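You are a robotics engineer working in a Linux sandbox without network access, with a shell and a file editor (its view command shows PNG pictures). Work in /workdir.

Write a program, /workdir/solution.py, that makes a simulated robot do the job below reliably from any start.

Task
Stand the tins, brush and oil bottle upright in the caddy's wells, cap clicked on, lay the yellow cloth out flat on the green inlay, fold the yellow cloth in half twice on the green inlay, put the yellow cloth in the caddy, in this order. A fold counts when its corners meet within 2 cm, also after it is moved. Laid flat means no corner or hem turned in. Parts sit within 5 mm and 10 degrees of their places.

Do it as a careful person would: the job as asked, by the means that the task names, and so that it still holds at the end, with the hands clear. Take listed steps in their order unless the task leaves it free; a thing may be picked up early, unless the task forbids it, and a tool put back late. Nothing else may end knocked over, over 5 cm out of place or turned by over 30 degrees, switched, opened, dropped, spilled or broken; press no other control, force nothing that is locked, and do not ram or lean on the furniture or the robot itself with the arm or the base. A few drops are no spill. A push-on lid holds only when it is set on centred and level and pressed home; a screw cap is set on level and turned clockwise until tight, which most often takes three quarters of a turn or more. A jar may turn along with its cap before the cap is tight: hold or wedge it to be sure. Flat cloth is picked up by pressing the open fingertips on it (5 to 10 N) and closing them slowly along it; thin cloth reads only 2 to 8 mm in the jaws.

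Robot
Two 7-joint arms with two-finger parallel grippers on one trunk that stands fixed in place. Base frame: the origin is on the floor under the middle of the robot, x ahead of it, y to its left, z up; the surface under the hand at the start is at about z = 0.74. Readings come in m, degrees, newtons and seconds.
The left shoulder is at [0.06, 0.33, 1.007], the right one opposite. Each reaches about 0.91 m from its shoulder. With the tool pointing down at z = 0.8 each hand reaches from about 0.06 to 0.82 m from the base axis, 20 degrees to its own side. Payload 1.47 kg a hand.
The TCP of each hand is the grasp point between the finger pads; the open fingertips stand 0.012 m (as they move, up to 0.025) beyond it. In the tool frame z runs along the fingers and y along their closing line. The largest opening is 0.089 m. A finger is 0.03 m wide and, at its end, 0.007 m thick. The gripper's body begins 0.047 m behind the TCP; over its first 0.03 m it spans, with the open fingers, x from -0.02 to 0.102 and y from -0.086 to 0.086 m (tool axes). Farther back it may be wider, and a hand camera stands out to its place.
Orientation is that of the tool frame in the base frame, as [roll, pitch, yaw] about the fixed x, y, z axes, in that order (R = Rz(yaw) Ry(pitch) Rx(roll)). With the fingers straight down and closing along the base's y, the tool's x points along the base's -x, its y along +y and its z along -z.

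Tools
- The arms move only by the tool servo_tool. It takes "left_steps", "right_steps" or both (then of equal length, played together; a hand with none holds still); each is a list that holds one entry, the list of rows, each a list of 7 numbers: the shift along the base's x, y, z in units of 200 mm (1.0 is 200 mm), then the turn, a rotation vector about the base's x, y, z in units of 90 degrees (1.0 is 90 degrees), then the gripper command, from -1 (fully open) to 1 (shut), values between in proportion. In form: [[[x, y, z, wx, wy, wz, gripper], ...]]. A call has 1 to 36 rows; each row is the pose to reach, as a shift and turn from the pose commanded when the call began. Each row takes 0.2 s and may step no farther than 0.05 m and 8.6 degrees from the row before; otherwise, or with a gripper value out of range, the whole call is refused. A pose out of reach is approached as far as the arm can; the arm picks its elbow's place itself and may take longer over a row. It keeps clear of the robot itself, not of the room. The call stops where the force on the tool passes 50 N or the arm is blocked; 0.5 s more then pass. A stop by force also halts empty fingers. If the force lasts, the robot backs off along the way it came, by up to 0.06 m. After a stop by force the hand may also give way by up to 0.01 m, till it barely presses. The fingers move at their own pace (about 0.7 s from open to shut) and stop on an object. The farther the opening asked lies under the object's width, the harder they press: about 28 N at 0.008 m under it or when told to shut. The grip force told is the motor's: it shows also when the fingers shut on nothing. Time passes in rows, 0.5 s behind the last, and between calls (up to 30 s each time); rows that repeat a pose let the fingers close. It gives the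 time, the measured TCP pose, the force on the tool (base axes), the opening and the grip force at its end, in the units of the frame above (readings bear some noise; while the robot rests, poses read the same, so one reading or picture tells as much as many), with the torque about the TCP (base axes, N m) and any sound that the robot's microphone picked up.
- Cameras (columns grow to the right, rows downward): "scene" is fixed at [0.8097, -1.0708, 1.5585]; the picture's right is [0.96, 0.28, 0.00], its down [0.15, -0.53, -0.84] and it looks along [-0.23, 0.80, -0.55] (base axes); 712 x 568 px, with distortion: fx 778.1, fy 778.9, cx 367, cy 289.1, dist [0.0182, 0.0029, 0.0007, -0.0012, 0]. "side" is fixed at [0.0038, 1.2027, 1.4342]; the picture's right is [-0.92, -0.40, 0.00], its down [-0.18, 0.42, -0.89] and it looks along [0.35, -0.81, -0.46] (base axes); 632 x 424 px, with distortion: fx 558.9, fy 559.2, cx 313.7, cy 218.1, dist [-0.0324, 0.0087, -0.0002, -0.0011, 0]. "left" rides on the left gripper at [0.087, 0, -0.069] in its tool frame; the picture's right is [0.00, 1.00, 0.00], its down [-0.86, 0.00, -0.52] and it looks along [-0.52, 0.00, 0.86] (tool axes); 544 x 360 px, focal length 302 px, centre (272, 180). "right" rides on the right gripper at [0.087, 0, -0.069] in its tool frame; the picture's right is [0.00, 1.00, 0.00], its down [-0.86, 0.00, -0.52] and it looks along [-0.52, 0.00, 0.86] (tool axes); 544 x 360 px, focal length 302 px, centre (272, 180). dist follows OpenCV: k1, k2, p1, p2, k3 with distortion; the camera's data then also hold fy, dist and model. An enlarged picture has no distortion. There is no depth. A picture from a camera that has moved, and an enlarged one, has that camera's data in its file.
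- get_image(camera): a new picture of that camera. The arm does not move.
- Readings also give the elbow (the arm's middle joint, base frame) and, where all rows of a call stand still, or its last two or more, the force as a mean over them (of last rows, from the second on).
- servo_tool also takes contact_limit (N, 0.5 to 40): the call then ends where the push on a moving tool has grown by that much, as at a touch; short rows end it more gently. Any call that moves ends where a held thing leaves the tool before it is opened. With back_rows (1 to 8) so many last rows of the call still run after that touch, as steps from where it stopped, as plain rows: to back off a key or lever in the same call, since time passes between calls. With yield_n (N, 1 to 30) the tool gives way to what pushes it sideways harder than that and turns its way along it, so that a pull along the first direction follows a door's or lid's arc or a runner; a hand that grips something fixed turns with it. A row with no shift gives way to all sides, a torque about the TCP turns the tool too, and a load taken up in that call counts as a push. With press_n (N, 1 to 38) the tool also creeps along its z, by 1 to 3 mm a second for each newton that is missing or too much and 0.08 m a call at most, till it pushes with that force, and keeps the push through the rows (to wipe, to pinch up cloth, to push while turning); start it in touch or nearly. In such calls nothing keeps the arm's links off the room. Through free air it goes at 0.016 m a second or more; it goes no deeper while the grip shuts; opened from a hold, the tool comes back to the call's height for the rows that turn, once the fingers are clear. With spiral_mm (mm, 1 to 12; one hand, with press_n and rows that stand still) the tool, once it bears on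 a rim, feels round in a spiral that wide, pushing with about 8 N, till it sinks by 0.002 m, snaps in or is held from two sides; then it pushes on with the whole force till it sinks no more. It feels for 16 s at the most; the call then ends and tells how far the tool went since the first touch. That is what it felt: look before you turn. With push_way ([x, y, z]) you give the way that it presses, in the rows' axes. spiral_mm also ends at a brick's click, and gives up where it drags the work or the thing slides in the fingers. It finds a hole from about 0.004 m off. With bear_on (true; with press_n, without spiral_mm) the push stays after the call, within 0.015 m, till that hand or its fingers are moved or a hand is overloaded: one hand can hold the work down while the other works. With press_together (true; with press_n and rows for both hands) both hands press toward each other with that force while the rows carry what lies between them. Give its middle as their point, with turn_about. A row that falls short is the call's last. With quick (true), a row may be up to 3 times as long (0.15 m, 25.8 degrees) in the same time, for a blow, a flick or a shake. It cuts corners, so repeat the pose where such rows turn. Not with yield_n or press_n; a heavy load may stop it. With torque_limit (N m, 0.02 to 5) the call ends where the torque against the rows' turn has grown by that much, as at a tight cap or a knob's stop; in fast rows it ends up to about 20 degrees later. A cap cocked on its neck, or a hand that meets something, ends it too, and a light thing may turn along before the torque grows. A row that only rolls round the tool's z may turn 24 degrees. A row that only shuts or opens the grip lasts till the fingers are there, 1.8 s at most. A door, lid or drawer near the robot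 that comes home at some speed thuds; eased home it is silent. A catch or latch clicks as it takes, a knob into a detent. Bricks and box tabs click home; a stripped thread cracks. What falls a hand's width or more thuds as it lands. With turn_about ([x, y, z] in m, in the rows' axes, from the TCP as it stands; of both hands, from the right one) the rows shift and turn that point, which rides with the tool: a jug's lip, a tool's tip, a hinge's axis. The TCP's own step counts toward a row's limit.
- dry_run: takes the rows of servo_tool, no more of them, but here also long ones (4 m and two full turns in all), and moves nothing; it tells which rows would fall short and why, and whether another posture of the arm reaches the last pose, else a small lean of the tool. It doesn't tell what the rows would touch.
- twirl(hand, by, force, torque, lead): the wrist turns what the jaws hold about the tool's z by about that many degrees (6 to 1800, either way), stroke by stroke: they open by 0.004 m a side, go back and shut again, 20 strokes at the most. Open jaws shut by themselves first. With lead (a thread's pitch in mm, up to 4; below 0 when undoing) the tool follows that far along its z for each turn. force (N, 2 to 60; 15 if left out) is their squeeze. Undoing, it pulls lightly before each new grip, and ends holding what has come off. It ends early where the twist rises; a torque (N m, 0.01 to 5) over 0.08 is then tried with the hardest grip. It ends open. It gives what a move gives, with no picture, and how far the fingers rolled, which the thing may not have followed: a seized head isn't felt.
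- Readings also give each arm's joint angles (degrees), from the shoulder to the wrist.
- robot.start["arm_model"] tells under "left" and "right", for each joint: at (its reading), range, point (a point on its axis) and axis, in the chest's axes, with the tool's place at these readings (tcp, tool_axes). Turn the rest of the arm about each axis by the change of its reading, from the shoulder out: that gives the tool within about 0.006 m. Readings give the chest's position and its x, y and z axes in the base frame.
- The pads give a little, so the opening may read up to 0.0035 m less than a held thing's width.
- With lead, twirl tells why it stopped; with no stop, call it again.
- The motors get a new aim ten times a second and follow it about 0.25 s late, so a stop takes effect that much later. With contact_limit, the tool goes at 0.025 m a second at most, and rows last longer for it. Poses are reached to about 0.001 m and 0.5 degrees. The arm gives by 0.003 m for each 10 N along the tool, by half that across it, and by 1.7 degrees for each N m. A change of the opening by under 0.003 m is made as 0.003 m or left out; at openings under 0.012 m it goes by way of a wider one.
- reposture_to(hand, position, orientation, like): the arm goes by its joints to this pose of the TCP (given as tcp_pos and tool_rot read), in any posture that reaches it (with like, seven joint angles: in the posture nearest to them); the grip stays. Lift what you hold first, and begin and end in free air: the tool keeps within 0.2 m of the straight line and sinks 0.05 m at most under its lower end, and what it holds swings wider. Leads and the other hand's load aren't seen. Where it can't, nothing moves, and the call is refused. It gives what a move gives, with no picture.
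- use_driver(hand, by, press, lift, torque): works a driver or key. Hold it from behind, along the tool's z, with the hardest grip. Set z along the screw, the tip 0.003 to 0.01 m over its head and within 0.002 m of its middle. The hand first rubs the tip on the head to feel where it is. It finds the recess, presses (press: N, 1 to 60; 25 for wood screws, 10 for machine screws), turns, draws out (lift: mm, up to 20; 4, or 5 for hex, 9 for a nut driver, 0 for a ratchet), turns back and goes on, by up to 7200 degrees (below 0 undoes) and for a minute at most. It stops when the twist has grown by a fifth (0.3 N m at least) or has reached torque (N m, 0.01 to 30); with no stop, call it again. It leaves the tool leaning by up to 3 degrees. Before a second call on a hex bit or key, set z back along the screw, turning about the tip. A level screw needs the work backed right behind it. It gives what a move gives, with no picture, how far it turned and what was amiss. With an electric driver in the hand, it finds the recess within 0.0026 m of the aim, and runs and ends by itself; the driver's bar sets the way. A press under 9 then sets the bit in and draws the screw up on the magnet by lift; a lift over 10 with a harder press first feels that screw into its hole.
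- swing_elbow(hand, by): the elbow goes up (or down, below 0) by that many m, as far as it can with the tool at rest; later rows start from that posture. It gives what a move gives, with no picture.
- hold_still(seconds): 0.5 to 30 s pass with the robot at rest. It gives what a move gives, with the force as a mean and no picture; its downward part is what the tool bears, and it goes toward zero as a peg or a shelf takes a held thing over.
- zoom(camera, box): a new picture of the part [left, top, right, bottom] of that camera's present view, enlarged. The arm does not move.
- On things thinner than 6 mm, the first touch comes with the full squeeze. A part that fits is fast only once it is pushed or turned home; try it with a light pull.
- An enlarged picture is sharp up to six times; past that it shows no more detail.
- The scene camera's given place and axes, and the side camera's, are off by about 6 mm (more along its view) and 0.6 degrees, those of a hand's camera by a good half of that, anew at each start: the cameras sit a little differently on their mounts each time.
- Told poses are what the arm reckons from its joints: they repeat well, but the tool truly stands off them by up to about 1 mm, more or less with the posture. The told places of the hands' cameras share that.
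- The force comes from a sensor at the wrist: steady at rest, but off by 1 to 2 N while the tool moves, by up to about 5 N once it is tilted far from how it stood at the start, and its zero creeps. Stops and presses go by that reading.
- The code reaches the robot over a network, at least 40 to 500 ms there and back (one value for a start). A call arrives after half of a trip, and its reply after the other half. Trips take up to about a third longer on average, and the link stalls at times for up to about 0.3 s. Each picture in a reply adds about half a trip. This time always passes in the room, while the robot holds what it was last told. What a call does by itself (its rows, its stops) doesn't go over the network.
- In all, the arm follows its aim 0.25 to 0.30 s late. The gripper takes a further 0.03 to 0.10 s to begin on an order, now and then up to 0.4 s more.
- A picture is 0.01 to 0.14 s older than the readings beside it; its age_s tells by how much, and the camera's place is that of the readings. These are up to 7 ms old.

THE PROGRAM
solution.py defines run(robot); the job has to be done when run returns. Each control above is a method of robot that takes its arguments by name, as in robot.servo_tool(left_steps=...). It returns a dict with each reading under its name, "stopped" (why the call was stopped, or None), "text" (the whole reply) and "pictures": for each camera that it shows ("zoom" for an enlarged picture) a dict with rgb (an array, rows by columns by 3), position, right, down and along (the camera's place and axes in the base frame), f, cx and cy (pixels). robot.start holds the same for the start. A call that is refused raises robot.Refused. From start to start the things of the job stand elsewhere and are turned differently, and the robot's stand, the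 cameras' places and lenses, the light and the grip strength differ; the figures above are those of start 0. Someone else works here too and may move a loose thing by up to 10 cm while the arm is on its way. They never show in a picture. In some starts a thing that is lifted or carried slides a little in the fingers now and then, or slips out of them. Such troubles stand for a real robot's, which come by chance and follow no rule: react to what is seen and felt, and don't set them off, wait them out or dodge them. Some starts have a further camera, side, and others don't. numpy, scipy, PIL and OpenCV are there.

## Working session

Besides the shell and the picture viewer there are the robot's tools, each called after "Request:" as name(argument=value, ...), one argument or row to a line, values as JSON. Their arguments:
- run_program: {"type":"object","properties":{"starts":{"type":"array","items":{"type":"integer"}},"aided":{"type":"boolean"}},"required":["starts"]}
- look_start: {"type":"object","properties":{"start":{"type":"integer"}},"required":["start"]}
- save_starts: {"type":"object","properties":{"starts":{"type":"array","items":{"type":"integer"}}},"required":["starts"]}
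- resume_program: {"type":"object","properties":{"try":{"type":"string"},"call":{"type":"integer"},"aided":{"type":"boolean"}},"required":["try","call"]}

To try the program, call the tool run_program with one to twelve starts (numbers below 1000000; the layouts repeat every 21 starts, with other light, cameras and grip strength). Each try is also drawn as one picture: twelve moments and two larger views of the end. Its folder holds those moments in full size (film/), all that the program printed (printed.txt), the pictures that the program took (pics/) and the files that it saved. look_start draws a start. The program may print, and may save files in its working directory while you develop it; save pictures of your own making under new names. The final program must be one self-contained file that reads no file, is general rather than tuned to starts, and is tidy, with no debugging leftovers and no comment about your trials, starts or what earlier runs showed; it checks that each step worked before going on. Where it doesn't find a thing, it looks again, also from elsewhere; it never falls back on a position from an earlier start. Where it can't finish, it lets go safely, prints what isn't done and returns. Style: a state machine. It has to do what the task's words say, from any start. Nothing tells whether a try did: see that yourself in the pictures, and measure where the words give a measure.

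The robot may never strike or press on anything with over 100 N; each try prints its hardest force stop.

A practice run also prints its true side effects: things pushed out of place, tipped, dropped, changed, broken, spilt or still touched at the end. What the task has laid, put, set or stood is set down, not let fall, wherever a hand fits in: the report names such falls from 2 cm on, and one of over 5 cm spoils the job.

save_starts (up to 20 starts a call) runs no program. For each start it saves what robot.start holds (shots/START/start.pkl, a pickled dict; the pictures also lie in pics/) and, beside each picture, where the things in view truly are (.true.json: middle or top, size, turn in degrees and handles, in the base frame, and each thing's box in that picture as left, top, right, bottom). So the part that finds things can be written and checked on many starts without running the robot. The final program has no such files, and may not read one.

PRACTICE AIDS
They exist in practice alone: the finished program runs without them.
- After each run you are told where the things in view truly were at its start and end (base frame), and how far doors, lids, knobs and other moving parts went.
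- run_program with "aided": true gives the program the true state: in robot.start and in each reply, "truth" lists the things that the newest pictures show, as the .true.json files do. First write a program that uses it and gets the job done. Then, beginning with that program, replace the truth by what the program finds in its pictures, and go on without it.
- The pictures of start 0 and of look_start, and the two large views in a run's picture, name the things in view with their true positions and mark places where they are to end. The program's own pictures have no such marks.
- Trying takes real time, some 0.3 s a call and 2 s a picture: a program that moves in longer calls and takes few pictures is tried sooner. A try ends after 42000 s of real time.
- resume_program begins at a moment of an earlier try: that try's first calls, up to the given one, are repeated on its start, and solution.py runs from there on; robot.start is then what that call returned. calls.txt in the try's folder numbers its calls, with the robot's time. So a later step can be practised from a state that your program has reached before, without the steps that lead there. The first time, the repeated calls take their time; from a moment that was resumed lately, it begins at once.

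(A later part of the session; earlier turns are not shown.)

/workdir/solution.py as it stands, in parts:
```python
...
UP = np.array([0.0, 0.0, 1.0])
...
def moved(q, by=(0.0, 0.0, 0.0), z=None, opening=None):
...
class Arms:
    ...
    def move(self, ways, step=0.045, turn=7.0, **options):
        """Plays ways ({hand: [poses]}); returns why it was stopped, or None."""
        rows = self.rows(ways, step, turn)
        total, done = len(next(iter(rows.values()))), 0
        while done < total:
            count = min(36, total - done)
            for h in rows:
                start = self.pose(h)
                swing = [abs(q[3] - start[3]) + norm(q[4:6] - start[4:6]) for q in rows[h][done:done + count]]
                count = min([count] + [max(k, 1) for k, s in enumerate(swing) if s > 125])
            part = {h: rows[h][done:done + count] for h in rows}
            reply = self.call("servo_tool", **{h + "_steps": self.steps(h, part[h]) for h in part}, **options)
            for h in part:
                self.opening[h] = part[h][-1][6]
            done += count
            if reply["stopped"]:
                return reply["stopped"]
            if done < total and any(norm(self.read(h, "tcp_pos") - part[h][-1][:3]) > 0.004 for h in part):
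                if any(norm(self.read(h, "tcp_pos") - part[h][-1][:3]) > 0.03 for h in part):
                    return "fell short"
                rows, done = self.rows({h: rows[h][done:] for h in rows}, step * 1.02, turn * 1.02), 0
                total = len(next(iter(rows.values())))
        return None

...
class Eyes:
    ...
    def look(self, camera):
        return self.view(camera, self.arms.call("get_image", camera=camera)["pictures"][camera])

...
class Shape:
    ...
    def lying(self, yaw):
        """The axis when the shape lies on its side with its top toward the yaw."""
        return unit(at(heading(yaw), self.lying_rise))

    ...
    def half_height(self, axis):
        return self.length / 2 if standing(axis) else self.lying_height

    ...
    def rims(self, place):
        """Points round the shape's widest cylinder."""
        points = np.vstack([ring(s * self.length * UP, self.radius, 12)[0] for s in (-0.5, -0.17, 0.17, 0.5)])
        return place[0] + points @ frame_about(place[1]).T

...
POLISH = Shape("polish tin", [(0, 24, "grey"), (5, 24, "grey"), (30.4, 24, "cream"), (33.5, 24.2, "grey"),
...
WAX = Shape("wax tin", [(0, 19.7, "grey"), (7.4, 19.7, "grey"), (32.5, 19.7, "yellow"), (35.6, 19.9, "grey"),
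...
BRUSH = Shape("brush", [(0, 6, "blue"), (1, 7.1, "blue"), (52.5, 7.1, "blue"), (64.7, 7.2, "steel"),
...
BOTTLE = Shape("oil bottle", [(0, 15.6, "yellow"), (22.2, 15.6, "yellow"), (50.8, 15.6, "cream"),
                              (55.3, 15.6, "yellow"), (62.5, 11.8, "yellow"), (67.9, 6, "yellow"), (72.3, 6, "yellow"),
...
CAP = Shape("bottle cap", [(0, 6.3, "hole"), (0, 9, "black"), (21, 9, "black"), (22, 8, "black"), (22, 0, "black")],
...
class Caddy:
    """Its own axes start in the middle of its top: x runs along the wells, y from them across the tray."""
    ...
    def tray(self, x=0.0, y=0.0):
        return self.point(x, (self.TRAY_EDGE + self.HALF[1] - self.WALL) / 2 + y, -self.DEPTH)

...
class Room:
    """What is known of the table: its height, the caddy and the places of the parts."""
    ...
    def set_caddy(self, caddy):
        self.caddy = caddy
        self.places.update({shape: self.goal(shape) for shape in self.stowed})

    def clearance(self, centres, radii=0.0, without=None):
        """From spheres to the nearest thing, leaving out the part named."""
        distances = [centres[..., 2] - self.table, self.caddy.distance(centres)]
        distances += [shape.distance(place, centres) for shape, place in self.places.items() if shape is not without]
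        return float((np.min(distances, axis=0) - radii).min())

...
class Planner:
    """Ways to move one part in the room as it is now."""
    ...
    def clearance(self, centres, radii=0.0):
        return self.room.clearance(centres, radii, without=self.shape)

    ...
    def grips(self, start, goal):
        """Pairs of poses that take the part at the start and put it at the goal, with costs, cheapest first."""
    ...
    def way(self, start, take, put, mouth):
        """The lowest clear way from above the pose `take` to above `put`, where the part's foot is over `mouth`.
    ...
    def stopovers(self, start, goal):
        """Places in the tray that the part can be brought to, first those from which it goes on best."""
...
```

View /workdir/runs/109_start70/film.png

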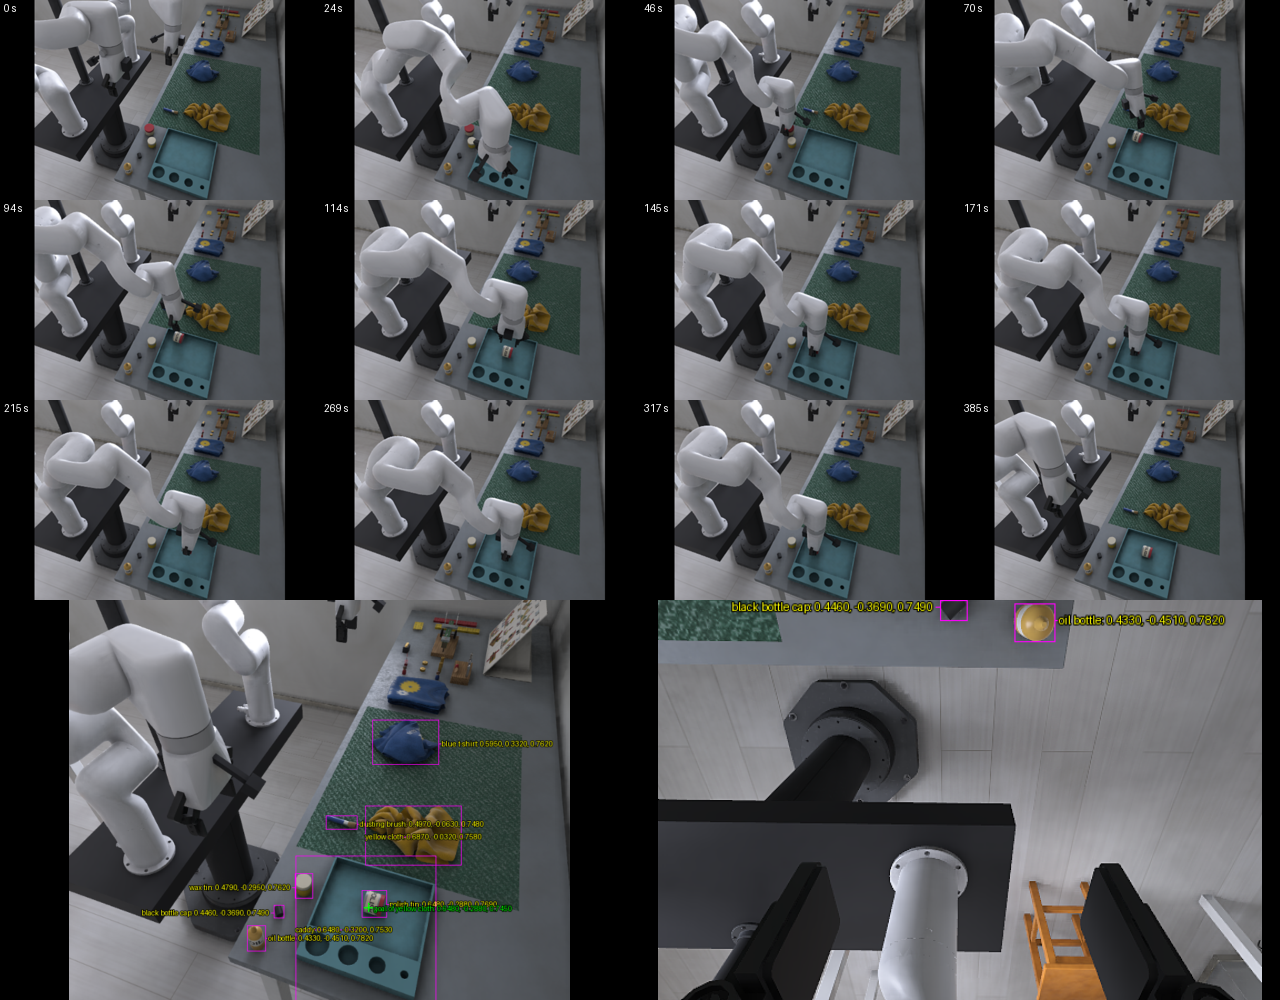

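```bash
cd /workdir; for d in runs/109_start*; do echo "$d film: $(date -r $d/film.png +%T)  printed: $(date -r $d/printed.txt +%T)"; done; echo "solution.py: $(date -r solution.py +%T)"; ls -dt /tmp/bash_jobs.$UID/* | head -5 | while read j; do echo "$j $(date -r $j +%T)"; done; diff solution.py dev/final_38000.py; cmp solution.py runs/109_start69/solution.py && echo same as tested
```

```text
runs/109_start69 film: 00:00:00  printed: 03:39:42
runs/109_start70 film: 00:00:00  printed: 03:14:16
runs/109_start71 film: 00:00:00  printed: 03:45:54
runs/109_start72 film: 00:00:00  printed: 03:47:38
runs/109_start73 film: 00:00:00  printed: 04:14:11
runs/109_start74 film: 00:00:00  printed: 04:13:00
runs/109_start75 film: 00:00:00  printed: 04:12:17
runs/109_start76 film: 00:00:00  printed: 03:17:13
runs/109_start77 film: 00:00:00  printed: 04:12:12
runs/109_start78 film: 00:00:00  printed: 03:51:11
runs/109_start79 film: 00:00:00  printed: 03:58:55
runs/109_start80 film: 00:00:00  printed: 03:47:04
solution.py: 03:07:31
/tmp/bash_jobs.1000/76569d38f101 05:28:33
2307c2307
<     PATIENCE = 3800
---
>     PATIENCE = 38000
same as tested
```

```bash
cd /workdir; cp dev/final_38000.py solution.py; cat src/50_room.py src/55_scout.py; awk '{print $NF}' runs/109_start70/calls.txt | uniq -c | awk '{printf "%s×%s ",$2,$1}' | sed 's/servo_tool/s/g;s/get_image/i/g;s/zoom/z/g;s/dry_run/D/g'; echo; ls runs/109_start76/pics | tail -22 | tr '\n' ' '
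```

```text
# ----------------------------------------------------------------------------
# The caddy, and where everything stands
# ----------------------------------------------------------------------------

class Caddy:
    """Its own axes start in the middle of its top: x runs along the wells, y from them across the tray."""

    HALF = np.array([0.125, 0.1325])
    HEIGHT, DEPTH, WALL = 0.026, 0.021, 0.005
    TRAY_EDGE, WELL_ROW = -0.0625, -0.0975
    WELLS = {POLISH: (-0.089, 0.0255), WAX: (-0.02, 0.021), BOTTLE: (0.042, 0.0169), BRUSH: (0.098, 0.0079)}

    def __init__(self, top, yaw):
        self.top, self.yaw = np.array(top, float), yaw
        self.frame = turning(np.radians(yaw) * UP)

    def point(self, x, y, z=0.0):
        return self.top + self.frame @ [x, y, z]

    def local(self, points):
        return (points - self.top) @ self.frame

    def well(self, shape):
        """The middle of the floor of the shape's well."""
        return self.point(self.WELLS[shape][0], self.WELL_ROW, -self.DEPTH)

    def tray(self, x=0.0, y=0.0):
        return self.point(x, (self.TRAY_EDGE + self.HALF[1] - self.WALL) / 2 + y, -self.DEPTH)

    def over_tray(self, points):
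        x, y, _ = np.moveaxis(self.local(points), -1, 0)
        return (np.abs(x) < self.HALF[0] - self.WALL) & (y > self.TRAY_EDGE) & (y < self.HALF[1] - self.WALL)

    def distance(self, points):
        (a, b), w, p = self.HALF, self.WALL, self.local(points)
        boxes = np.array([(-a, -b, 0, a, self.TRAY_EDGE), (-a, -b, 0, w - a, b), (a - w, -b, 0, a, b),
                          (-a, b - w, 0, a, b), (-a, -b, -self.DEPTH, a, b)])
        p = p[..., None, :]
        excess = np.concatenate([np.maximum(boxes[:, :2] - p[..., :2], p[..., :2] - boxes[:, 3:]),
                                 p[..., 2:] - boxes[:, 2:3]], -1)
        return beyond(excess).min(-1)

    def edges(self, filled=()):
        (a, b), w = self.HALF, self.WALL
        found = [ring((x, self.WELL_ROW, 0), r, 36) for shape, (x, r) in self.WELLS.items() if shape not in filled]
        found += [line((s * a, 0.006 - b, 0), (s * a, b - 0.006, 0), 30) for s in (-1, 1)]
        found += [line((s * (a - w), self.TRAY_EDGE + 0.006, 0), (s * (a - w), b - w - 0.006, 0), 22) for s in (-1, 1)]
        found += [line((0.01 - a, y, 0), (a - 0.01, y, 0), 30) for y in (-b, self.TRAY_EDGE, b - w, b)]
        return np.vstack([f[0] for f in found]), np.vstack([f[1] for f in found])

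    def fit(self, views, slide, filled=(), spread=None):
        """The caddy that suits the pictures' edges, and how well. A spread for the caddy's shift and turn
        that goes on with one for the camera's shift and turn also gives the camera's mounting error."""
        points, tangents = self.edges(filled)

        def carry(x, view, p):
            if len(x) > 4:
                view.correct(x[4:])
            return self.top + x[:3] + p @ (turning(x[3] * UP) @ self.frame).T

        x, share = fit_edges(views, lambda *_: (points, tangents @ self.frame.T), carry,
                             spread or (slide, slide, 0.0002, 4 * slide), slide)
        return Caddy(self.top + x[:3], self.yaw + np.degrees(x[3])), share, x[4:]

    @classmethod
    def find(cls, view, table, filled=()):
        """The caddy, if the picture shows most of it."""
        plan = Plan((0.15, -0.85), (1.15, 0.45), 0.003)
        teal = view.sample(view.colours["teal"], plan.points(table + cls.HEIGHT)) > 0.5
        for piece in pieces(opened(closed(teal, 3), 2), 1000)[:2]:
            middle, size, angle = cv2.minAreaRect(outline(piece).astype(np.float32))
            if np.abs(np.sort(size) * plan.cell - 2 * cls.HALF).max() < 0.03:
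                top = at(plan.place(middle), table + cls.HEIGHT)
                fits = [cls(top, wrap(angle + 90 * k)).fit([view], 0.012, filled) for k in range(4)]
                caddy, share, _ = max(fits, key=lambda fit: fit[1])
                if share > 0.45:
                    return caddy
        return None


class Room:
    """What is known of the table: its height, the caddy and the places of the parts."""

    def __init__(self):
        self.table = 0.74
        self.caddy = None
        self.places = {}
        self.stowed = []

    def goal(self, shape):
        if shape is CAP:
            return self.goal(BOTTLE)[0] + UP * (CAP_SEAT - BOTTLE.length / 2 + CAP.length / 2), UP
        return self.caddy.well(shape) + UP * shape.length / 2, UP

    def set_caddy(self, caddy):
        self.caddy = caddy
        self.places.update({shape: self.goal(shape) for shape in self.stowed})

    def clearance(self, centres, radii=0.0, without=None):
        """From spheres to the nearest thing, leaving out the part named."""
        distances = [centres[..., 2] - self.table, self.caddy.distance(centres)]
        distances += [shape.distance(place, centres) for shape, place in self.places.items() if shape is not without]
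        return float((np.min(distances, axis=0) - radii).min())

    def resting(self, shape, xy, axis):
        """The centres that the shape has when it rests over the points xy."""
        centres = np.concatenate([xy, np.full((len(xy), 1), self.table)], 1)
        caddy = self.caddy
        inside = (np.abs(caddy.local(centres)[:, :2]) < caddy.HALF).all(1)
        sunk = caddy.over_tray(centres)
        for owner, (_, radius) in caddy.WELLS.items():
            if standing(axis) and radius > shape.hold.width / 2:
                sunk |= np.linalg.norm(xy - caddy.well(owner)[:2], axis=1) < radius - shape.radius + 0.005
        centres[:, 2] += inside * caddy.HEIGHT - sunk * caddy.DEPTH + shape.half_height(axis)
        return centres

    def seeds(self, shape, views):
        """Patches of the shape's colours and of about its size: (view, pixel, height along the shape)."""
        points, _, areas, colours = shape.skin
        keys = sorted(set(colours) & {"red", "cream", "yellow", "blue", "black"})
        for view, colour, least in itertools.product(views, keys, (0.4, 0.9)):
            _, _, stats, middles = cv2.connectedComponentsWithStats((view.colours[colour] > least).astype(np.uint8))
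            band = colours == colour
            spots = view.on_level(middles, self.table + 0.02)
            size = stats[:, cv2.CC_STAT_AREA] * (np.linalg.norm(spots - view.position, axis=1) / view.focal[0]) ** 2
            ratio = np.abs(np.log(size / (0.12 * areas[band].sum()) + 1e-9))
            near = (np.abs(spots[:, :2] - [0.62, -0.1]) < [0.42, 0.6]).all(1)
            for k in [k for k in np.argsort(ratio) if ratio[k] < 1.7 and near[k]][:5]:
                yield view, middles[k], np.average(points[band, 2], weights=areas[band])

    def search(self, shape, views):
        """Places where the shape may rest, by the pictures' colours: [(likeness, place)], best first."""
        grid = np.stack(np.meshgrid(*[np.linspace(-1, 1, 7)] * 2), -1).reshape(-1, 2)

        def best_near(xy, axis, span):
            centres = self.resting(shape, xy + span * grid, axis)
            seeing = [view for view in views if view.sees(centres).mean() > 0.7]
            scores = sum((shape.likeness(view, centres, axis) for view in seeing), np.zeros(len(grid)))
            return scores.max() / (len(seeing) + 0.3 * (len(views) > 1) + 1e-9), (centres[np.argmax(scores)], axis)

        found, tried = [], collections.defaultdict(list)
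        for (view, pixel, height), axis in itertools.product(self.seeds(shape, views), shape.resting_axes()):
            spot = view.on_level(pixel, self.table + shape.half_height(axis) + height * axis[2]) - height * axis
            if all(norm(spot - other) > 0.005 for other in tried[tuple(axis)]):
                tried[tuple(axis)].append(spot)
                found.append(best_near(spot[:2], axis, 0.01))
        found = [max((best_near(centre[:2], turning(np.radians(turn) * UP) @ axis, 0.003) for turn in (0, -5, 5)), key=lambda f: f[0])
                 for _, (centre, axis) in sorted(found, key=lambda f: -f[0])[:16]]
        return sorted(found, key=lambda f: -f[0])


# ----------------------------------------------------------------------------
# Looking about with the hands' cameras
# ----------------------------------------------------------------------------

class Scout:
    PARKED = {"left": pose((0.36, 0.38, 1.08)), "right": pose((0.36, -0.38, 1.08))}
    LOOKOUTS = (((0.55, -0.27), 90), ((0.47, -0.2), 0), ((0.42, -0.33), -90),
                ((0.5, 0.0), 60), ((0.72, -0.3), 0), ((0.7, 0.0), 20))
    MOUNTING = (0.003, 0.003, 0.006, 0.006, 0.006, 0.006)

    def __init__(self, arms, eyes, room):
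        self.arms, self.eyes, self.room = arms, eyes, room

    def way_to(self, goals, height=0.11, via=None):
        """The stations that take one or both hands to poses, over the top of everything on the table."""
        def raised(q):
            return moved(q, UP * max(0, self.room.table + height - lowest(q)))

        starts = {h: self.arms.pose(h) for h in goals}
        stations = [{h: raised(poses[h]) for h in goals} for poses in (starts, via, goals) if poses]
        stations[0] = {h: drawn_in(h, q) for h, q in stations[0].items()}
        way = stations[:1] * 2 if any(stations[0][h][2] > starts[h][2] + 0.005 for h in goals) else []
        for a, b in zip(stations, stations[1:]):
            count = max(int(max(norm(b[h][:3] - a[h][:3]) / 0.13, norm(b[h][3:6] - a[h][3:6]) / 40)) + 1 for h in goals)
            way += [{h: drawn_in(h, raised(a[h] + (b[h] - a[h]) * k / count)) for h in goals} for k in range(1, count)]
            way += [b]
        if any(stations[-1][h][2] > goals[h][2] for h in goals):
            way += [stations[-1], goals]
        return way

    def travel(self, goals, height=0.11):
        self.arms.go(by_hand(self.way_to(goals, height)))
        for hand, q in goals.items():
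            if q[6] == WIDE and lowest(q) > self.room.table + 0.25 and self.arms.is_wound_up(hand):
                self.arms.reposture(hand)

    def park(self, *hands):
        self.travel({h: self.PARKED[h] for h in hands})

    def view_of(self, hand, target, distance, slants=(0, -15, -30), faces=range(-135, 136, 15)):
        """Goes to the handiest pose that looks at the target and takes a picture; None if there is none."""
        now, options = self.arms.pose(hand), []
        for (rank, slant), face in itertools.product(enumerate(slants), faces):
            q = viewing(target, distance, wrap(face), slant)
            q[2] += max(0, self.room.table + 0.105 - lowest(q))
            options.append((strain(hand, q) + rank + abs(q[3] - now[3]) / 400 + abs(q[3]) / 300, q))
        for _, q in sorted((o for o in options if o[0] < np.inf), key=lambda o: o[0])[:3]:
            try:
                self.travel({hand: q})
            except Trouble:
                continue
            return self.eyes.look(hand)
        return None

    def lookout(self, k):
        xy, face = self.LOOKOUTS[k]
        return self.view_of("right", at(xy, self.room.table), 0.48, (0,), (face, face / 2))

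    def find_caddy(self):
        """Looks until the caddy shows; returns it with the picture."""
        for k in range(len(self.LOOKOUTS)):
            view = self.lookout(k)
            caddy = view and Caddy.find(view, self.room.table, self.room.stowed)
            if caddy:
                return caddy, view
        raise Trouble("the caddy was not found")

    def measure_caddy(self):
        """Measures the caddy's place from several sides; the first time, also the table's height
        and the right camera's mounting error."""
        room = self.room
        caddy, first = self.find_caddy()
        views = [self.view_of("right", caddy.point(0, -0.07), 0.27, slants, faces)
                 for slants, faces in (((31, 15), (130, 110)), ((0,), (0,)), ((31, 15), (-130, -110)))]
        views = [first] + [view for view in views if view]
        known = "right" in self.eyes.correction
        spread = None if known else (0.014, 0.014, 0.008, 0.05) + self.MOUNTING
        caddy, share, correction = caddy.fit(views, 0.014, room.stowed, spread)
        log('   caddy', caddy.top, caddy.yaw, share, correction)  #DBG
        if share < 0.5 or len(views) < 3:
            raise Trouble("the views of the caddy do not agree")
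        room.set_caddy(caddy)
        if not known:
            room.table = caddy.top[2] - caddy.HEIGHT
            self.adjust("right", correction, first)

    def calibrate_left(self):
        """Learns the left camera's mounting error from views of the caddy."""
        caddy = self.room.caddy
        faces = outward("left", caddy.top) + np.array([0, -15, 15])
        views = [self.view_of("left", caddy.point(0, 0.03), distance, (-20, -30, -40, -50), faces)
                 for distance in (0.45, 0.3)]
        views = [view for view in views if view]
        if views:
            _, share, correction = caddy.fit(views, 0.014, self.room.stowed, (0.0002,) * 4 + self.MOUNTING)
            log('   left', len(views), share, correction)  #DBG
            if share > 0.3:
                return self.adjust("left", correction, views[0])
        raise Trouble("the left camera does not find the caddy where the right one did")

    def adjust(self, hand, correction, view):
        """Keeps a camera's mounting error, and the colour that it gives the table beside the caddy."""
        caddy = self.room.caddy
        beside = np.array([caddy.point(x, y, -caddy.HEIGHT) for x in (-0.2, -0.17, -0.145, 0.145, 0.17, 0.2)
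                           for y in np.linspace(-0.12, 0.12, 13)])
        self.eyes.grey[hand] = np.median(view.sample(view.rgb, beside[view.sees(beside)]), axis=0)
        self.eyes.correction[hand] = correction

    def caddy_stands(self, view, least=0.45, slack=0.003):
        """Whether the picture shows the caddy where it was measured."""
        caddy, share, _ = self.room.caddy.fit([view], 0.004, self.room.stowed)
        log('   caddy check', np.round((caddy.top - self.room.caddy.top) * 1000, 1), round(caddy.yaw - self.room.caddy.yaw, 2), round(share, 2))  #DBG
        return share > least and norm(caddy.top - self.room.caddy.top) < slack
s×3 i×1 s×1 i×1 s×2 i×1 s×2 i×1 s×2 i×1 s×1 i×1 s×1 i×1 z×1 D×1 s×1 i×1 z×1 s×6 i×1 s×1 reposture_to×1 i×1 s×1 i×1 z×1 D×1 s×2 i×1 z×1 s×6 reposture_to×1 i×1 s×1 reposture_to×1 i×1 s×1 i×1 z×1 D×1 s×1 i×1 z×1 s×3 i×1 z×1 s×5 i×1 z×1 D×1 s×1 i×1 z×1 s×3 i×1 z×1 s×5 i×1 z×1 D×1 s×1 i×1 z×1 s×6 i×1 s×1 reposture_to×1 i×1 s×1 i×1 z×1 D×1 s×1 i×1 z×1 s×3 i×1 z×1 s×5 i×1 z×1 D×1 s×1 i×1 z×1 s×3 i×1 z×1 s×5 i×1 z×1 D×1 s×1 i×1 z×1 s×3 i×1 z×1 s×5 i×1 z×1 D×1 s×1 i×1 z×1 s×3 i×1 z×1 s×5 i×1 z×1 D×1 s×1 i×1 z×1 s×3 i×1 z×1 s×5 i×1 z×1 D×1 s×1 i×1 z×1 s×3 i×1 z×1 s×5 i×1 z×1 D×1 s×1 i×1 z×1 s×3 i×1 z×1 s×5 i×1 z×1 D×1 s×1 i×1 z×1 s×3 i×1 z×1 s×5 i×1 z×1 D×1 s×1 i×1 z×1 s×3 i×1 z×1 s×5 i×1 z×1 D×1 s×1 i×1 z×1 s×3 i×1 z×1 s×5 i×1 z×1 D×1 s×1 i×1 z×1 s×3 i×1 z×1 s×5 i×1 z×1 s×1 
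399_right.json 399_right.png 401_right.json 401_right.png 403_right.json 403_right.png 405_right.json 405_right.png 407_right.json 407_right.png 409_right.json 409_right.png 411_right.json 411_right.png 414_right.json 414_right.png 416_right.json 416_right.png 419_right.json 419_right.png 421_right.json 421_right.png 
```

View /workdir/runs/109_start76/film.png

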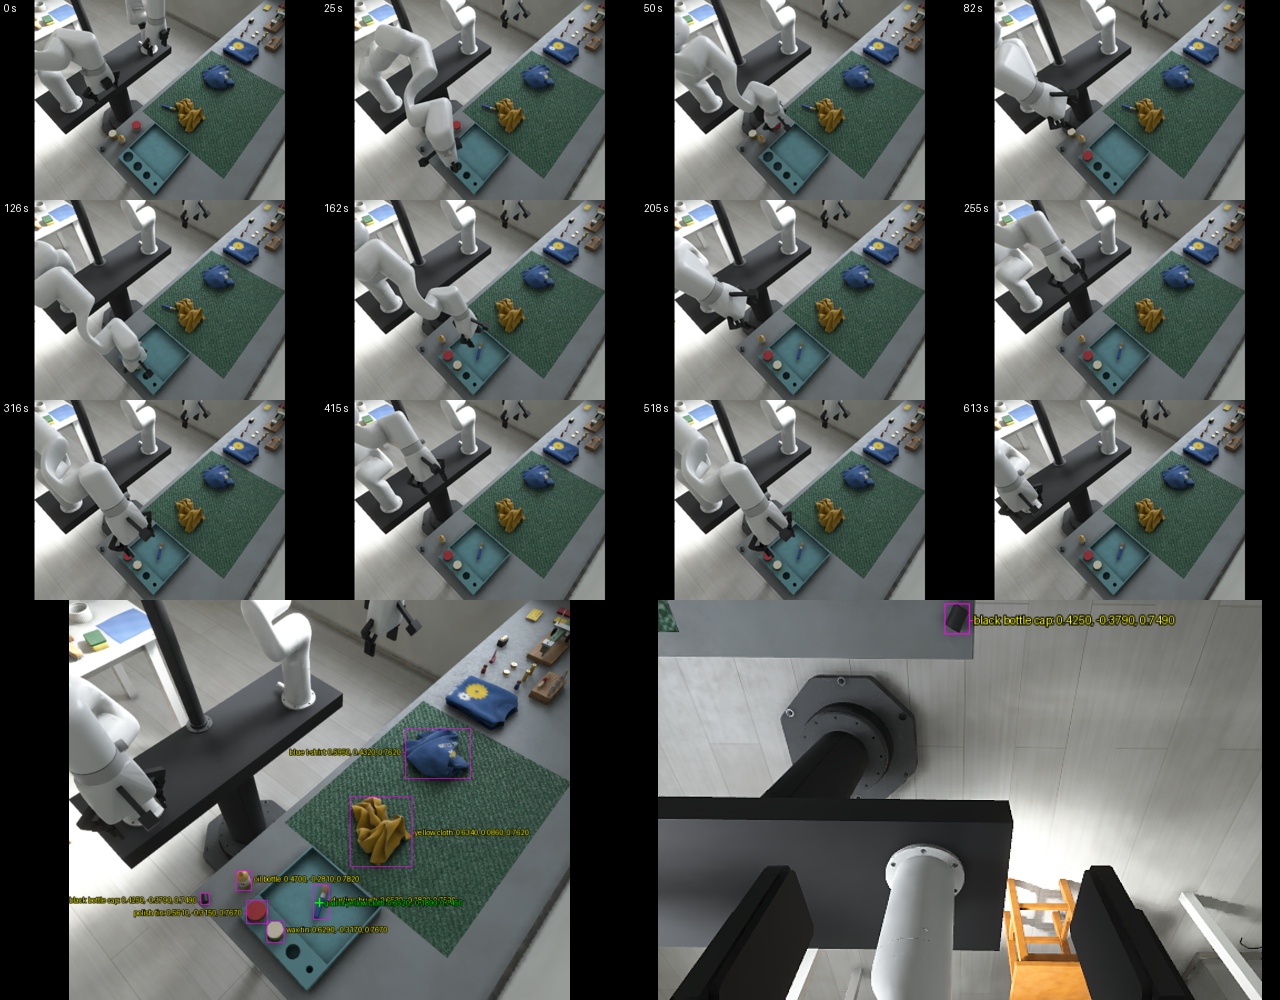

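```bash
cd /workdir; sed -n 1,125p src/20_camera.py; cat runs/109_start76/pics/421_right.json | tr -d ' \n' | cut -c1-500; echo; sed -n 138,158p src/40_shapes.py; grep -n -A12 "^def strain\|^def in_reach" src/10_motion.py
```

```text
# ----------------------------------------------------------------------------
# Pictures
# ----------------------------------------------------------------------------

class View:
    """A picture together with the place of its camera."""

    def __init__(self, picture, tool=None, correction=None, grey=None):
        self.rgb = np.ascontiguousarray(picture["rgb"])
        self.grey = usual_grey(self.rgb) if grey is None else grey
        self.position = np.array(picture["position"], float)
        self.axes = np.array([picture["right"], picture["down"], picture["along"]], float).T
        self.focal = np.array([picture["f"], picture.get("fy", picture["f"])], float)
        self.centre = np.array([picture["cx"], picture["cy"]], float) - 0.5
        self.distortion = np.array(picture.get("dist", np.zeros(5)), float)
        self.tool = tool
        self.told = self.position, self.axes
        if correction is not None:
            self.correct(correction)

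    def correct(self, correction):
        """Applies a shift and a turn, both in the camera's own axes, to its told place."""
        position, frame = self.told
        self.position = position + frame @ correction[:3]
        self.axes = frame @ Rotation.from_rotvec(correction[3:6]).as_matrix()

    def project(self, points):
        local = (np.asarray(points, float) - self.position) @ self.axes
        xy = local[..., :2] / np.maximum(local[..., 2:], 1e-4)
        if self.distortion.any():
            k1, k2, p1, p2, k3 = self.distortion
            x, y = np.clip(xy[..., 0], -1.2, 1.2), np.clip(xy[..., 1], -1.2, 1.2)
            r2 = x * x + y * y
            radial = 1 + r2 * (k1 + r2 * (k2 + r2 * k3))
            xy = np.stack([x * radial + 2 * p1 * x * y + p2 * (r2 + 2 * x * x),
                           y * radial + p1 * (r2 + 2 * y * y) + 2 * p2 * x * y], -1)
        return xy * self.focal + self.centre

    def rays(self, pixels):
        xy = (np.asarray(pixels, float) - self.centre) / self.focal
        if self.distortion.any():
            xy = cv2.undistortPoints(xy.reshape(-1, 1, 2), np.eye(3), self.distortion).reshape(xy.shape)
        return np.concatenate([xy, np.ones_like(xy[..., :1])], -1) @ self.axes.T

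    def on_level(self, pixels, z):
        """Where the pixels' rays meet the height z."""
        rays = self.rays(pixels)
        return self.position + rays * ((z - self.position[2]) / np.minimum(rays[..., 2:], -1e-3))

    def shows(self, points, margin=0):
        u = self.project(points)
        height, width = self.rgb.shape[:2]
        return ((u[..., 0] > margin) & (u[..., 0] < width - 1 - margin)
                & (u[..., 1] > margin) & (u[..., 1] < height - 1 - margin))

    def sees(self, points):
        """Which points are in the picture and not behind the camera's own fingers."""
        return self.shows(points, 3) & (self.sample(self.clear, points) > 0.99)

    def sample(self, image, points):
        """The values of an image of this view's size where the points appear."""
        u = np.clip(self.project(points), -9, 9999).astype(np.float32)
        if u.ndim == 2:
            u = np.vstack([u, [(0, 0)]]).astype(np.float32)[None]
            return cv2.remap(image, u, None, cv2.INTER_LINEAR)[0, :-1]
        return cv2.remap(image, u, None, cv2.INTER_LINEAR)

    def tones(self):
        return cv2.GaussianBlur(self.rgb.astype(np.float32), (0, 0), 0.9) / np.float32(self.rgb.mean() + 10)

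    def colours(self):
        """How far each pixel is of each named colour (0 to 1), with the table's colour taken as grey."""
        r, g, b, light = shares(self.rgb * (100 / self.grey))
        light = light / 100
        plain = ramp(np.abs(r - g), 0.07, 0.04) * ramp(np.abs(r - b - 0.02), 0.1, 0.06)
        glaring = ramp(self.rgb[..., 0].astype(np.float32), 240, 252) * ramp(r - b, 0.03, 0.08)
        maps = {"red": ramp(r - g, 0.15, 0.25),
                "yellow": np.maximum(ramp(r - b, 0.1, 0.2) * ramp(r - g, -0.02, 0.03), glaring) * ramp(r - g, 0.22, 0.16),
                "cream": plain * ramp(light + 8 * (r - b), 1.45, 1.95),
                "black": plain * ramp(light, 0.75, 0.5),
                "steel": plain * ramp(light, 0.5, 0.8),
                "tan": ramp(r - b, 0.05, 0.1) * ramp(r - b, 0.28, 0.22) * ramp(r - g, 0.0, 0.03),
                "blue": ramp(b - r, 0.12, 0.2) * ramp(b - g, 0.05, 0.11),
                "teal": ramp(b - r, 0.06, 0.11) * ramp(g - r, 0.04, 0.08) * ramp(b - g, 0.08, 0.05),
                "green": ramp(g - r, 0.03, 0.08) * ramp(g - b, 0.015, 0.045)}
        return {name: (image * self.clear).astype(np.float32) for name, image in maps.items()}

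    def clear(self):
        """1 in the picture, but 0 where a hand camera's own fingers may hide the room."""
        mask = np.zeros(self.rgb.shape[:2], np.uint8)
        if self.tool is not None:
            half, tip = self.tool[6] / 2, tip_length(self.tool[6])
            for s in (-1, 1):
                for ys, zs in (((half - 0.003, half + 0.014), (tip + 0.002, -0.03)),
                               ((half - 0.003, half + 0.035), (tip - 0.036, -0.055))):
                    box = np.array([(x, s * y, z) for x in (-0.018, 0.018) for y in ys for z in zs])
                    u = self.project(self.tool[:3] + box @ axes(self.tool).T)
                    cv2.fillConvexPoly(mask, cv2.convexHull(np.round(u).astype(np.int32)), 1)
        return 1 - cv2.dilate(mask, disc(1)).astype(np.float32)


class Plan:
    """A level grid on the table onto which pictures are laid; its rows run along x, its columns along y."""

    def __init__(self, low, high, cell):
        self.low, self.cell = np.array(low, float), cell
        self.shape = tuple(np.round((np.array(high) - self.low) / cell).astype(int))

    def points(self, z):
        i, j = np.indices(self.shape)
        return np.stack([self.low[0] + i * self.cell, self.low[1] + j * self.cell, np.full(self.shape, z)], -1)

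    def place(self, index):
        return self.low + np.asarray(index, float) * self.cell

    def index(self, xy):
        return (np.asarray(xy, float)[..., :2] - self.low) / self.cell

    def value(self, image, xy):
        index = np.moveaxis(np.atleast_2d(self.index(xy)), -1, 0)
{"position":[0.6988,0.0,1.2219],"right":[0.1664,-0.9861,0.0002],"down":[-0.9861,-0.1664,-0.0009],"along":[0.0009,-0.0001,-1.0],"f":301.8,"cx":272.0,"cy":180.0,"age_s":0.096}

            shown = points[:, 2] >= min(above, points[:, 2].max())
            return (points[shown] - middle) @ turn(x), tangents[shown]

        x, share = fit_edges(views, edges, lambda x, _, p: centre + frame @ x[:3] + p @ turn(x).T, spread, slide)
        return (centre + frame @ x[:3], turn(x) @ axis), share


POLISH = Shape("polish tin", [(0, 24, "grey"), (5, 24, "grey"), (30.4, 24, "cream"), (33.5, 24.2, "grey"),
                              (43, 24.2, "red"), (44, 23.2, "red"), (44, 0, "red")], Grasp(0.047, 0.027, 0.032, 0.022))
WAX = Shape("wax tin", [(0, 19.7, "grey"), (7.4, 19.7, "grey"), (32.5, 19.7, "yellow"), (35.6, 19.9, "grey"),
                        (44, 19.9, "cream"), (45, 18.9, "cream"), (45, 0, "cream")], Grasp(0.039, 0.027, 0.032, 0.022))
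BRUSH = Shape("brush", [(0, 6, "blue"), (1, 7.1, "blue"), (52.5, 7.1, "blue"), (64.7, 7.2, "steel"),
                        (81.3, 9.4, "tan"), (87, 8.2, "tan"), (87, 0, "tan")], Grasp(0.014, 0.05, 0.051, 0.034))
BOTTLE = Shape("oil bottle", [(0, 15.6, "yellow"), (22.2, 15.6, "yellow"), (50.8, 15.6, "cream"),
                              (55.3, 15.6, "yellow"), (62.5, 11.8, "yellow"), (67.9, 6, "yellow"), (72.3, 6, "yellow"),
                              (83.6, 2.1, "yellow"), (83.6, 0, "yellow")], Grasp(0.03, 0.031, 0.042, 0.03))
CAP = Shape("bottle cap", [(0, 6.3, "hole"), (0, 9, "black"), (21, 9, "black"), (22, 8, "black"), (22, 0, "black")],
            Grasp(0.018, 0.008, 0.014, 0.011))
CAP_SEAT = 0.067
PARTS = (POLISH, WAX, BRUSH, BOTTLE, CAP)
108:def in_reach(hand, q):
109-    return (norm(wrist(hand, q) - SHOULDER[hand]) < REACH
110-            and abs(q[3] - outward(hand, q)) < 160)
111-
112-
113-def drawn_in(hand, q):
114-    """The pose, brought toward the shoulder as far as is needed to reach it."""
115-    excess = norm(wrist(hand, q) - SHOULDER[hand]) - REACH + 0.01
116-    return moved(q, at(-max(excess, 0) * heading(outward(hand, q)), 0))
117-
118-
119-def tip_length(opening):
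120-    """How far the fingertips stand beyond the TCP."""
--
163:def strain(hand, q):
164-    """How awkward a pose is for the arm; infinite if it is out of reach."""
165-    if not in_reach(hand, q):
166-        return np.inf
167-    span = norm(wrist(hand, q) - SHOULDER[hand])
168-    back = -q[4:6] @ heading(outward(hand, q))
169-    return (max(0, span - 0.57) * 15 + max(0, 0.33 - span) * 15 + max(0, back) / 25
170-            + max(0, abs(q[3] - outward(hand, q)) - 120) / 40)
171-
172-
173-def pose_of(hand, p, frame, opening):
174-    face, lean = face_and_lean(frame, outward(hand, p))
175-    return pose(p, face, lean, opening)
```

```bash
cd /workdir; cat > /tmp/p70.py <<'E'
import sys,time; sys.path.insert(0,'/workdir')
from solution import *
room=Room(); room.set_caddy(Caddy((0.648,-0.3205,0.766),0))
room.places={WAX:(np.array([0.479,-0.295,0.762]),UP),BOTTLE:(np.array([0.433,-0.451,0.782]),UP),BRUSH:(np.array([0.497,-0.063,0.748]),BRUSH.lying(-4)),CAP:(np.array([0.446,-0.369,0.749]),CAP.lying(129))}
goal=room.goal(POLISH)
for x,yaw in [(0,y) for y in range(0,360,30)]+[(-0.06,270),(0.06,270),(-0.06,90),(0.06,90)]:
    ax=POLISH.lying(yaw); start=(room.caddy.tray(x)+POLISH.half_height(ax)*UP,ax); room.places[POLISH]=start
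    P=Planner(room,POLISH); g=P.grips(start,goal)
    ways=[P.way(start,moved(t,opening=w),moved(p,opening=w),room.caddy.top[2]) is not None for _,w,t,p in g[:3]]
    up=(room.caddy.tray(0)+POLISH.half_height(UP)*UP,UP)
    print(x,yaw,len(g),ways,g and round(g[0][0],1),'to upright in tray',len(P.grips(start,up)),flush=True)
E
timeout 40 python3 /tmp/p70.py
```

```text
0 0 0 [] [] to upright in tray 0
0 30 0 [] [] to upright in tray 0
0 60 0 [] [] to upright in tray 0
0 90 0 [] [] to upright in tray 36
0 120 0 [] [] to upright in tray 20
0 150 0 [] [] to upright in tray 20
0 180 0 [] [] to upright in tray 4
0 210 0 [] [] to upright in tray 1
0 240 0 [] [] to upright in tray 12
0 270 0 [] [] to upright in tray 20
0 300 0 [] [] to upright in tray 1
0 330 0 [] [] to upright in tray 0
-0.06 270 0 [] [] to upright in tray 20
0.06 270 0 [] [] to upright in tray 20
-0.06 90 0 [] [] to upright in tray 36
0.06 90 0 [] [] to upright in tray 28
```

```bash
cd /workdir; cat > /tmp/p70.py <<'E'
import sys,time; sys.path.insert(0,'/workdir')
from solution import *
room=Room(); room.set_caddy(Caddy((0.648,-0.3205,0.766),0))
room.places={WAX:(np.array([0.479,-0.295,0.762]),UP),BOTTLE:(np.array([0.433,-0.451,0.782]),UP),BRUSH:(np.array([0.497,-0.063,0.748]),BRUSH.lying(-4)),CAP:(np.array([0.446,-0.369,0.749]),CAP.lying(129))}
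goal=room.goal(POLISH)
for x,yaw in [(0,270),(0,90),(0,0)]:
    ax=POLISH.lying(yaw); start=(room.caddy.tray(x)+POLISH.half_height(ax)*UP,ax); room.places[POLISH]=start
    P=Planner(room,POLISH); print('start',x,yaw)
    for place in P.stopovers(start,goal)[:6]:
        g=P.grips(start,place)
        ways=[int(P.way(start,moved(t,opening=w),moved(p,opening=w),room.caddy.top[2]) is not None) for _,w,t,p in g[:10]]
        print('  ',place[0].round(3),place[1].round(2),'onward',len(P.grips(place,goal)),ways,round(g[0][0],1),g[0][2].round(2),g[0][3].round(2),flush=True)
for x in (-0.06,0,0.06):
    up=(room.caddy.tray(x)+POLISH.half_height(UP)*UP,UP); room.places[POLISH]=up; P=Planner(room,POLISH)
    print(x,'upright onward',len(P.grips(up,goal)),P.clearance(POLISH.rims(up)+0.02*UP))
E
timeout 40 python3 /tmp/p70.py
```

```text
start 0 270
   [ 0.648 -0.288  0.767] [0. 0. 1.] onward 128 [1, 1, 1, 1, 1, 1, 1, 1, 1, 1] 0.7 [ 6.500e-01 -3.100e-01  7.800e-01  9.000e+01  0.000e+00  5.166e+01
  7.000e-02] [ 6.400e-01 -2.700e-01  7.900e-01  1.050e+02  9.840e+00 -3.671e+01
  6.000e-02]
   [ 0.588 -0.288  0.767] [0. 0. 1.] onward 128 [1, 1, 1, 1, 1, 1, 1, 1, 1, 1] 0.7 [ 6.500e-01 -3.100e-01  7.800e-01  9.000e+01  0.000e+00  5.166e+01
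  7.000e-02] [ 5.800e-01 -2.700e-01  7.900e-01  1.050e+02  9.840e+00 -3.671e+01
  6.000e-02]
   [ 0.708 -0.288  0.767] [0. 0. 1.] onward 128 [1, 1, 1, 1, 1, 1, 1, 1, 1, 1] 0.7 [ 6.500e-01 -3.100e-01  7.800e-01  9.000e+01  0.000e+00  5.166e+01
  7.000e-02] [ 7.000e-01 -2.700e-01  7.900e-01  1.050e+02  9.840e+00 -3.671e+01
  6.000e-02]
   [ 0.588 -0.288  0.769] [-0.   -1.    0.01] onward 0 [1, 1, 1, 1, 1, 1, 1, 1, 1] 0.2 [ 6.500e-01 -3.000e-01  7.800e-01  9.000e+01  0.000e+00  4.666e+01
  7.000e-02] [ 5.900e-01 -3.000e-01  7.800e-01  9.000e+01  0.000e+00  4.666e+01
  6.000e-02]
   [ 0.648 -0.288  0.769] [ 0.5  -0.87  0.01] onward 0 [1, 1, 1, 1, 1] 0.4 [ 6.5e-01 -2.9e-01  7.8e-01 -9.0e+01 -0.0e+00 -3.4e-01  7.0e-02] [  0.65  -0.29   0.78 -60.     0.17  -0.3    0.06]
   [ 0.648 -0.288  0.769] [-0.5  -0.87  0.01] onward 0 [1, 1, 1, 1, 1, 1] 0.4 [ 6.5e-01 -2.9e-01  7.8e-01  9.0e+01 -0.0e+00 -3.4e-01  7.0e-02] [ 0.65 -0.29  0.78 60.   -0.17 -0.3   0.06]
start 0 90
   [ 0.648 -0.288  0.767] [0. 0. 1.] onward 128 [1, 1, 1, 1, 1, 1, 1, 1, 1, 1] 1.0 [ 6.500e-01 -2.700e-01  7.800e-01  9.000e+01 -0.000e+00 -4.166e+01
  7.000e-02] [ 0.64 -0.3   0.78 60.   24.   41.57  0.06]
   [ 0.588 -0.288  0.767] [0. 0. 1.] onward 128 [1, 1, 1, 1, 1, 1, 1, 1, 1, 1] 1.0 [ 6.500e-01 -2.700e-01  7.800e-01  9.000e+01 -0.000e+00 -4.166e+01
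  7.000e-02] [ 5.9e-01 -3.0e-01  7.8e-01  9.0e+01  0.0e+00  4.8e+01  6.0e-02]
   [ 0.708 -0.288  0.767] [0. 0. 1.] onward 128 [1, 1, 1, 1, 1, 1, 1, 1, 1, 1] 1.0 [ 6.500e-01 -2.700e-01  7.800e-01  9.000e+01 -0.000e+00 -4.166e+01
  7.000e-02] [ 0.7  -0.3   0.78 45.   33.94 33.94  0.06]
   [ 0.588 -0.288  0.769] [0.   1.   0.01] onward 0 [1, 1, 1, 1, 1, 1, 1, 1, 1, 1] 0.2 [ 6.5e-01 -2.9e-01  7.8e-01 -9.0e+01  0.0e+00  3.4e-01  7.0e-02] [ 5.9e-01 -2.9e-01  7.8e-01 -9.0e+01  0.0e+00  3.4e-01  6.0e-02]
   [ 0.648 -0.288  0.769] [0.5  0.87 0.01] onward 0 [1, 1, 1, 1] 0.4 [ 6.5e-01 -2.9e-01  7.8e-01  9.0e+01  0.0e+00  3.4e-01  7.0e-02] [ 0.65 -0.29  0.78 60.    0.17  0.3   0.06]
   [ 0.648 -0.288  0.769] [-0.5   0.87  0.01] onward 0 [1, 1, 1, 1, 1, 1, 1, 1] 0.4 [ 6.5e-01 -2.9e-01  7.8e-01  9.0e+01  0.0e+00  3.4e-01  7.0e-02] [ 6.5e-01 -2.9e-01  7.8e-01  1.2e+02 -1.7e-01  3.0e-01  6.0e-02]
start 0 0
   [ 0.588 -0.288  0.769] [1.   0.   0.01] onward 0 [1, 1, 1, 1] 0.0 [ 0.65 -0.29  0.78  0.    0.34 -0.    0.07] [ 0.59 -0.29  0.78 -0.    0.34 -0.    0.06]
   [ 0.708 -0.288  0.769] [1.   0.   0.01] onward 0 [1, 1, 1, 1] 0.0 [ 0.63 -0.29  0.78  0.   45.34  0.    0.07] [ 0.69 -0.29  0.78 -0.   45.34  0.    0.06]
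   [ 0.648 -0.288  0.769] [0.87 0.5  0.01] onward 0 [1, 1, 1, 1] 0.2 [ 0.65 -0.29  0.78  0.    0.34 -0.    0.07] [ 0.65 -0.29  0.78 30.    0.3   0.17  0.06]
   [ 0.648 -0.288  0.769] [ 0.87 -0.5   0.01] onward 0 [1, 1, 1, 1] 0.2 [ 0.65 -0.29  0.78  0.    0.34 -0.    0.07] [  0.65  -0.29   0.78 -30.     0.3   -0.17   0.06]
   [ 0.588 -0.288  0.769] [0.87 0.5  0.01] onward 0 [1, 1, 1, 1] 0.2 [ 0.65 -0.29  0.78  0.    0.34 -0.    0.07] [ 0.59 -0.29  0.78 30.    0.3   0.17  0.06]
   [ 0.588 -0.288  0.769] [ 0.87 -0.5   0.01] onward 0 [1, 1, 1, 1] 0.2 [ 0.65 -0.29  0.78  0.    0.34 -0.    0.07] [  0.59  -0.29   0.78 -30.     0.3   -0.17   0.06]
-0.06 upright onward 128 0.02
0 upright onward 128 0.02
0.06 upright onward 128 0.02
```

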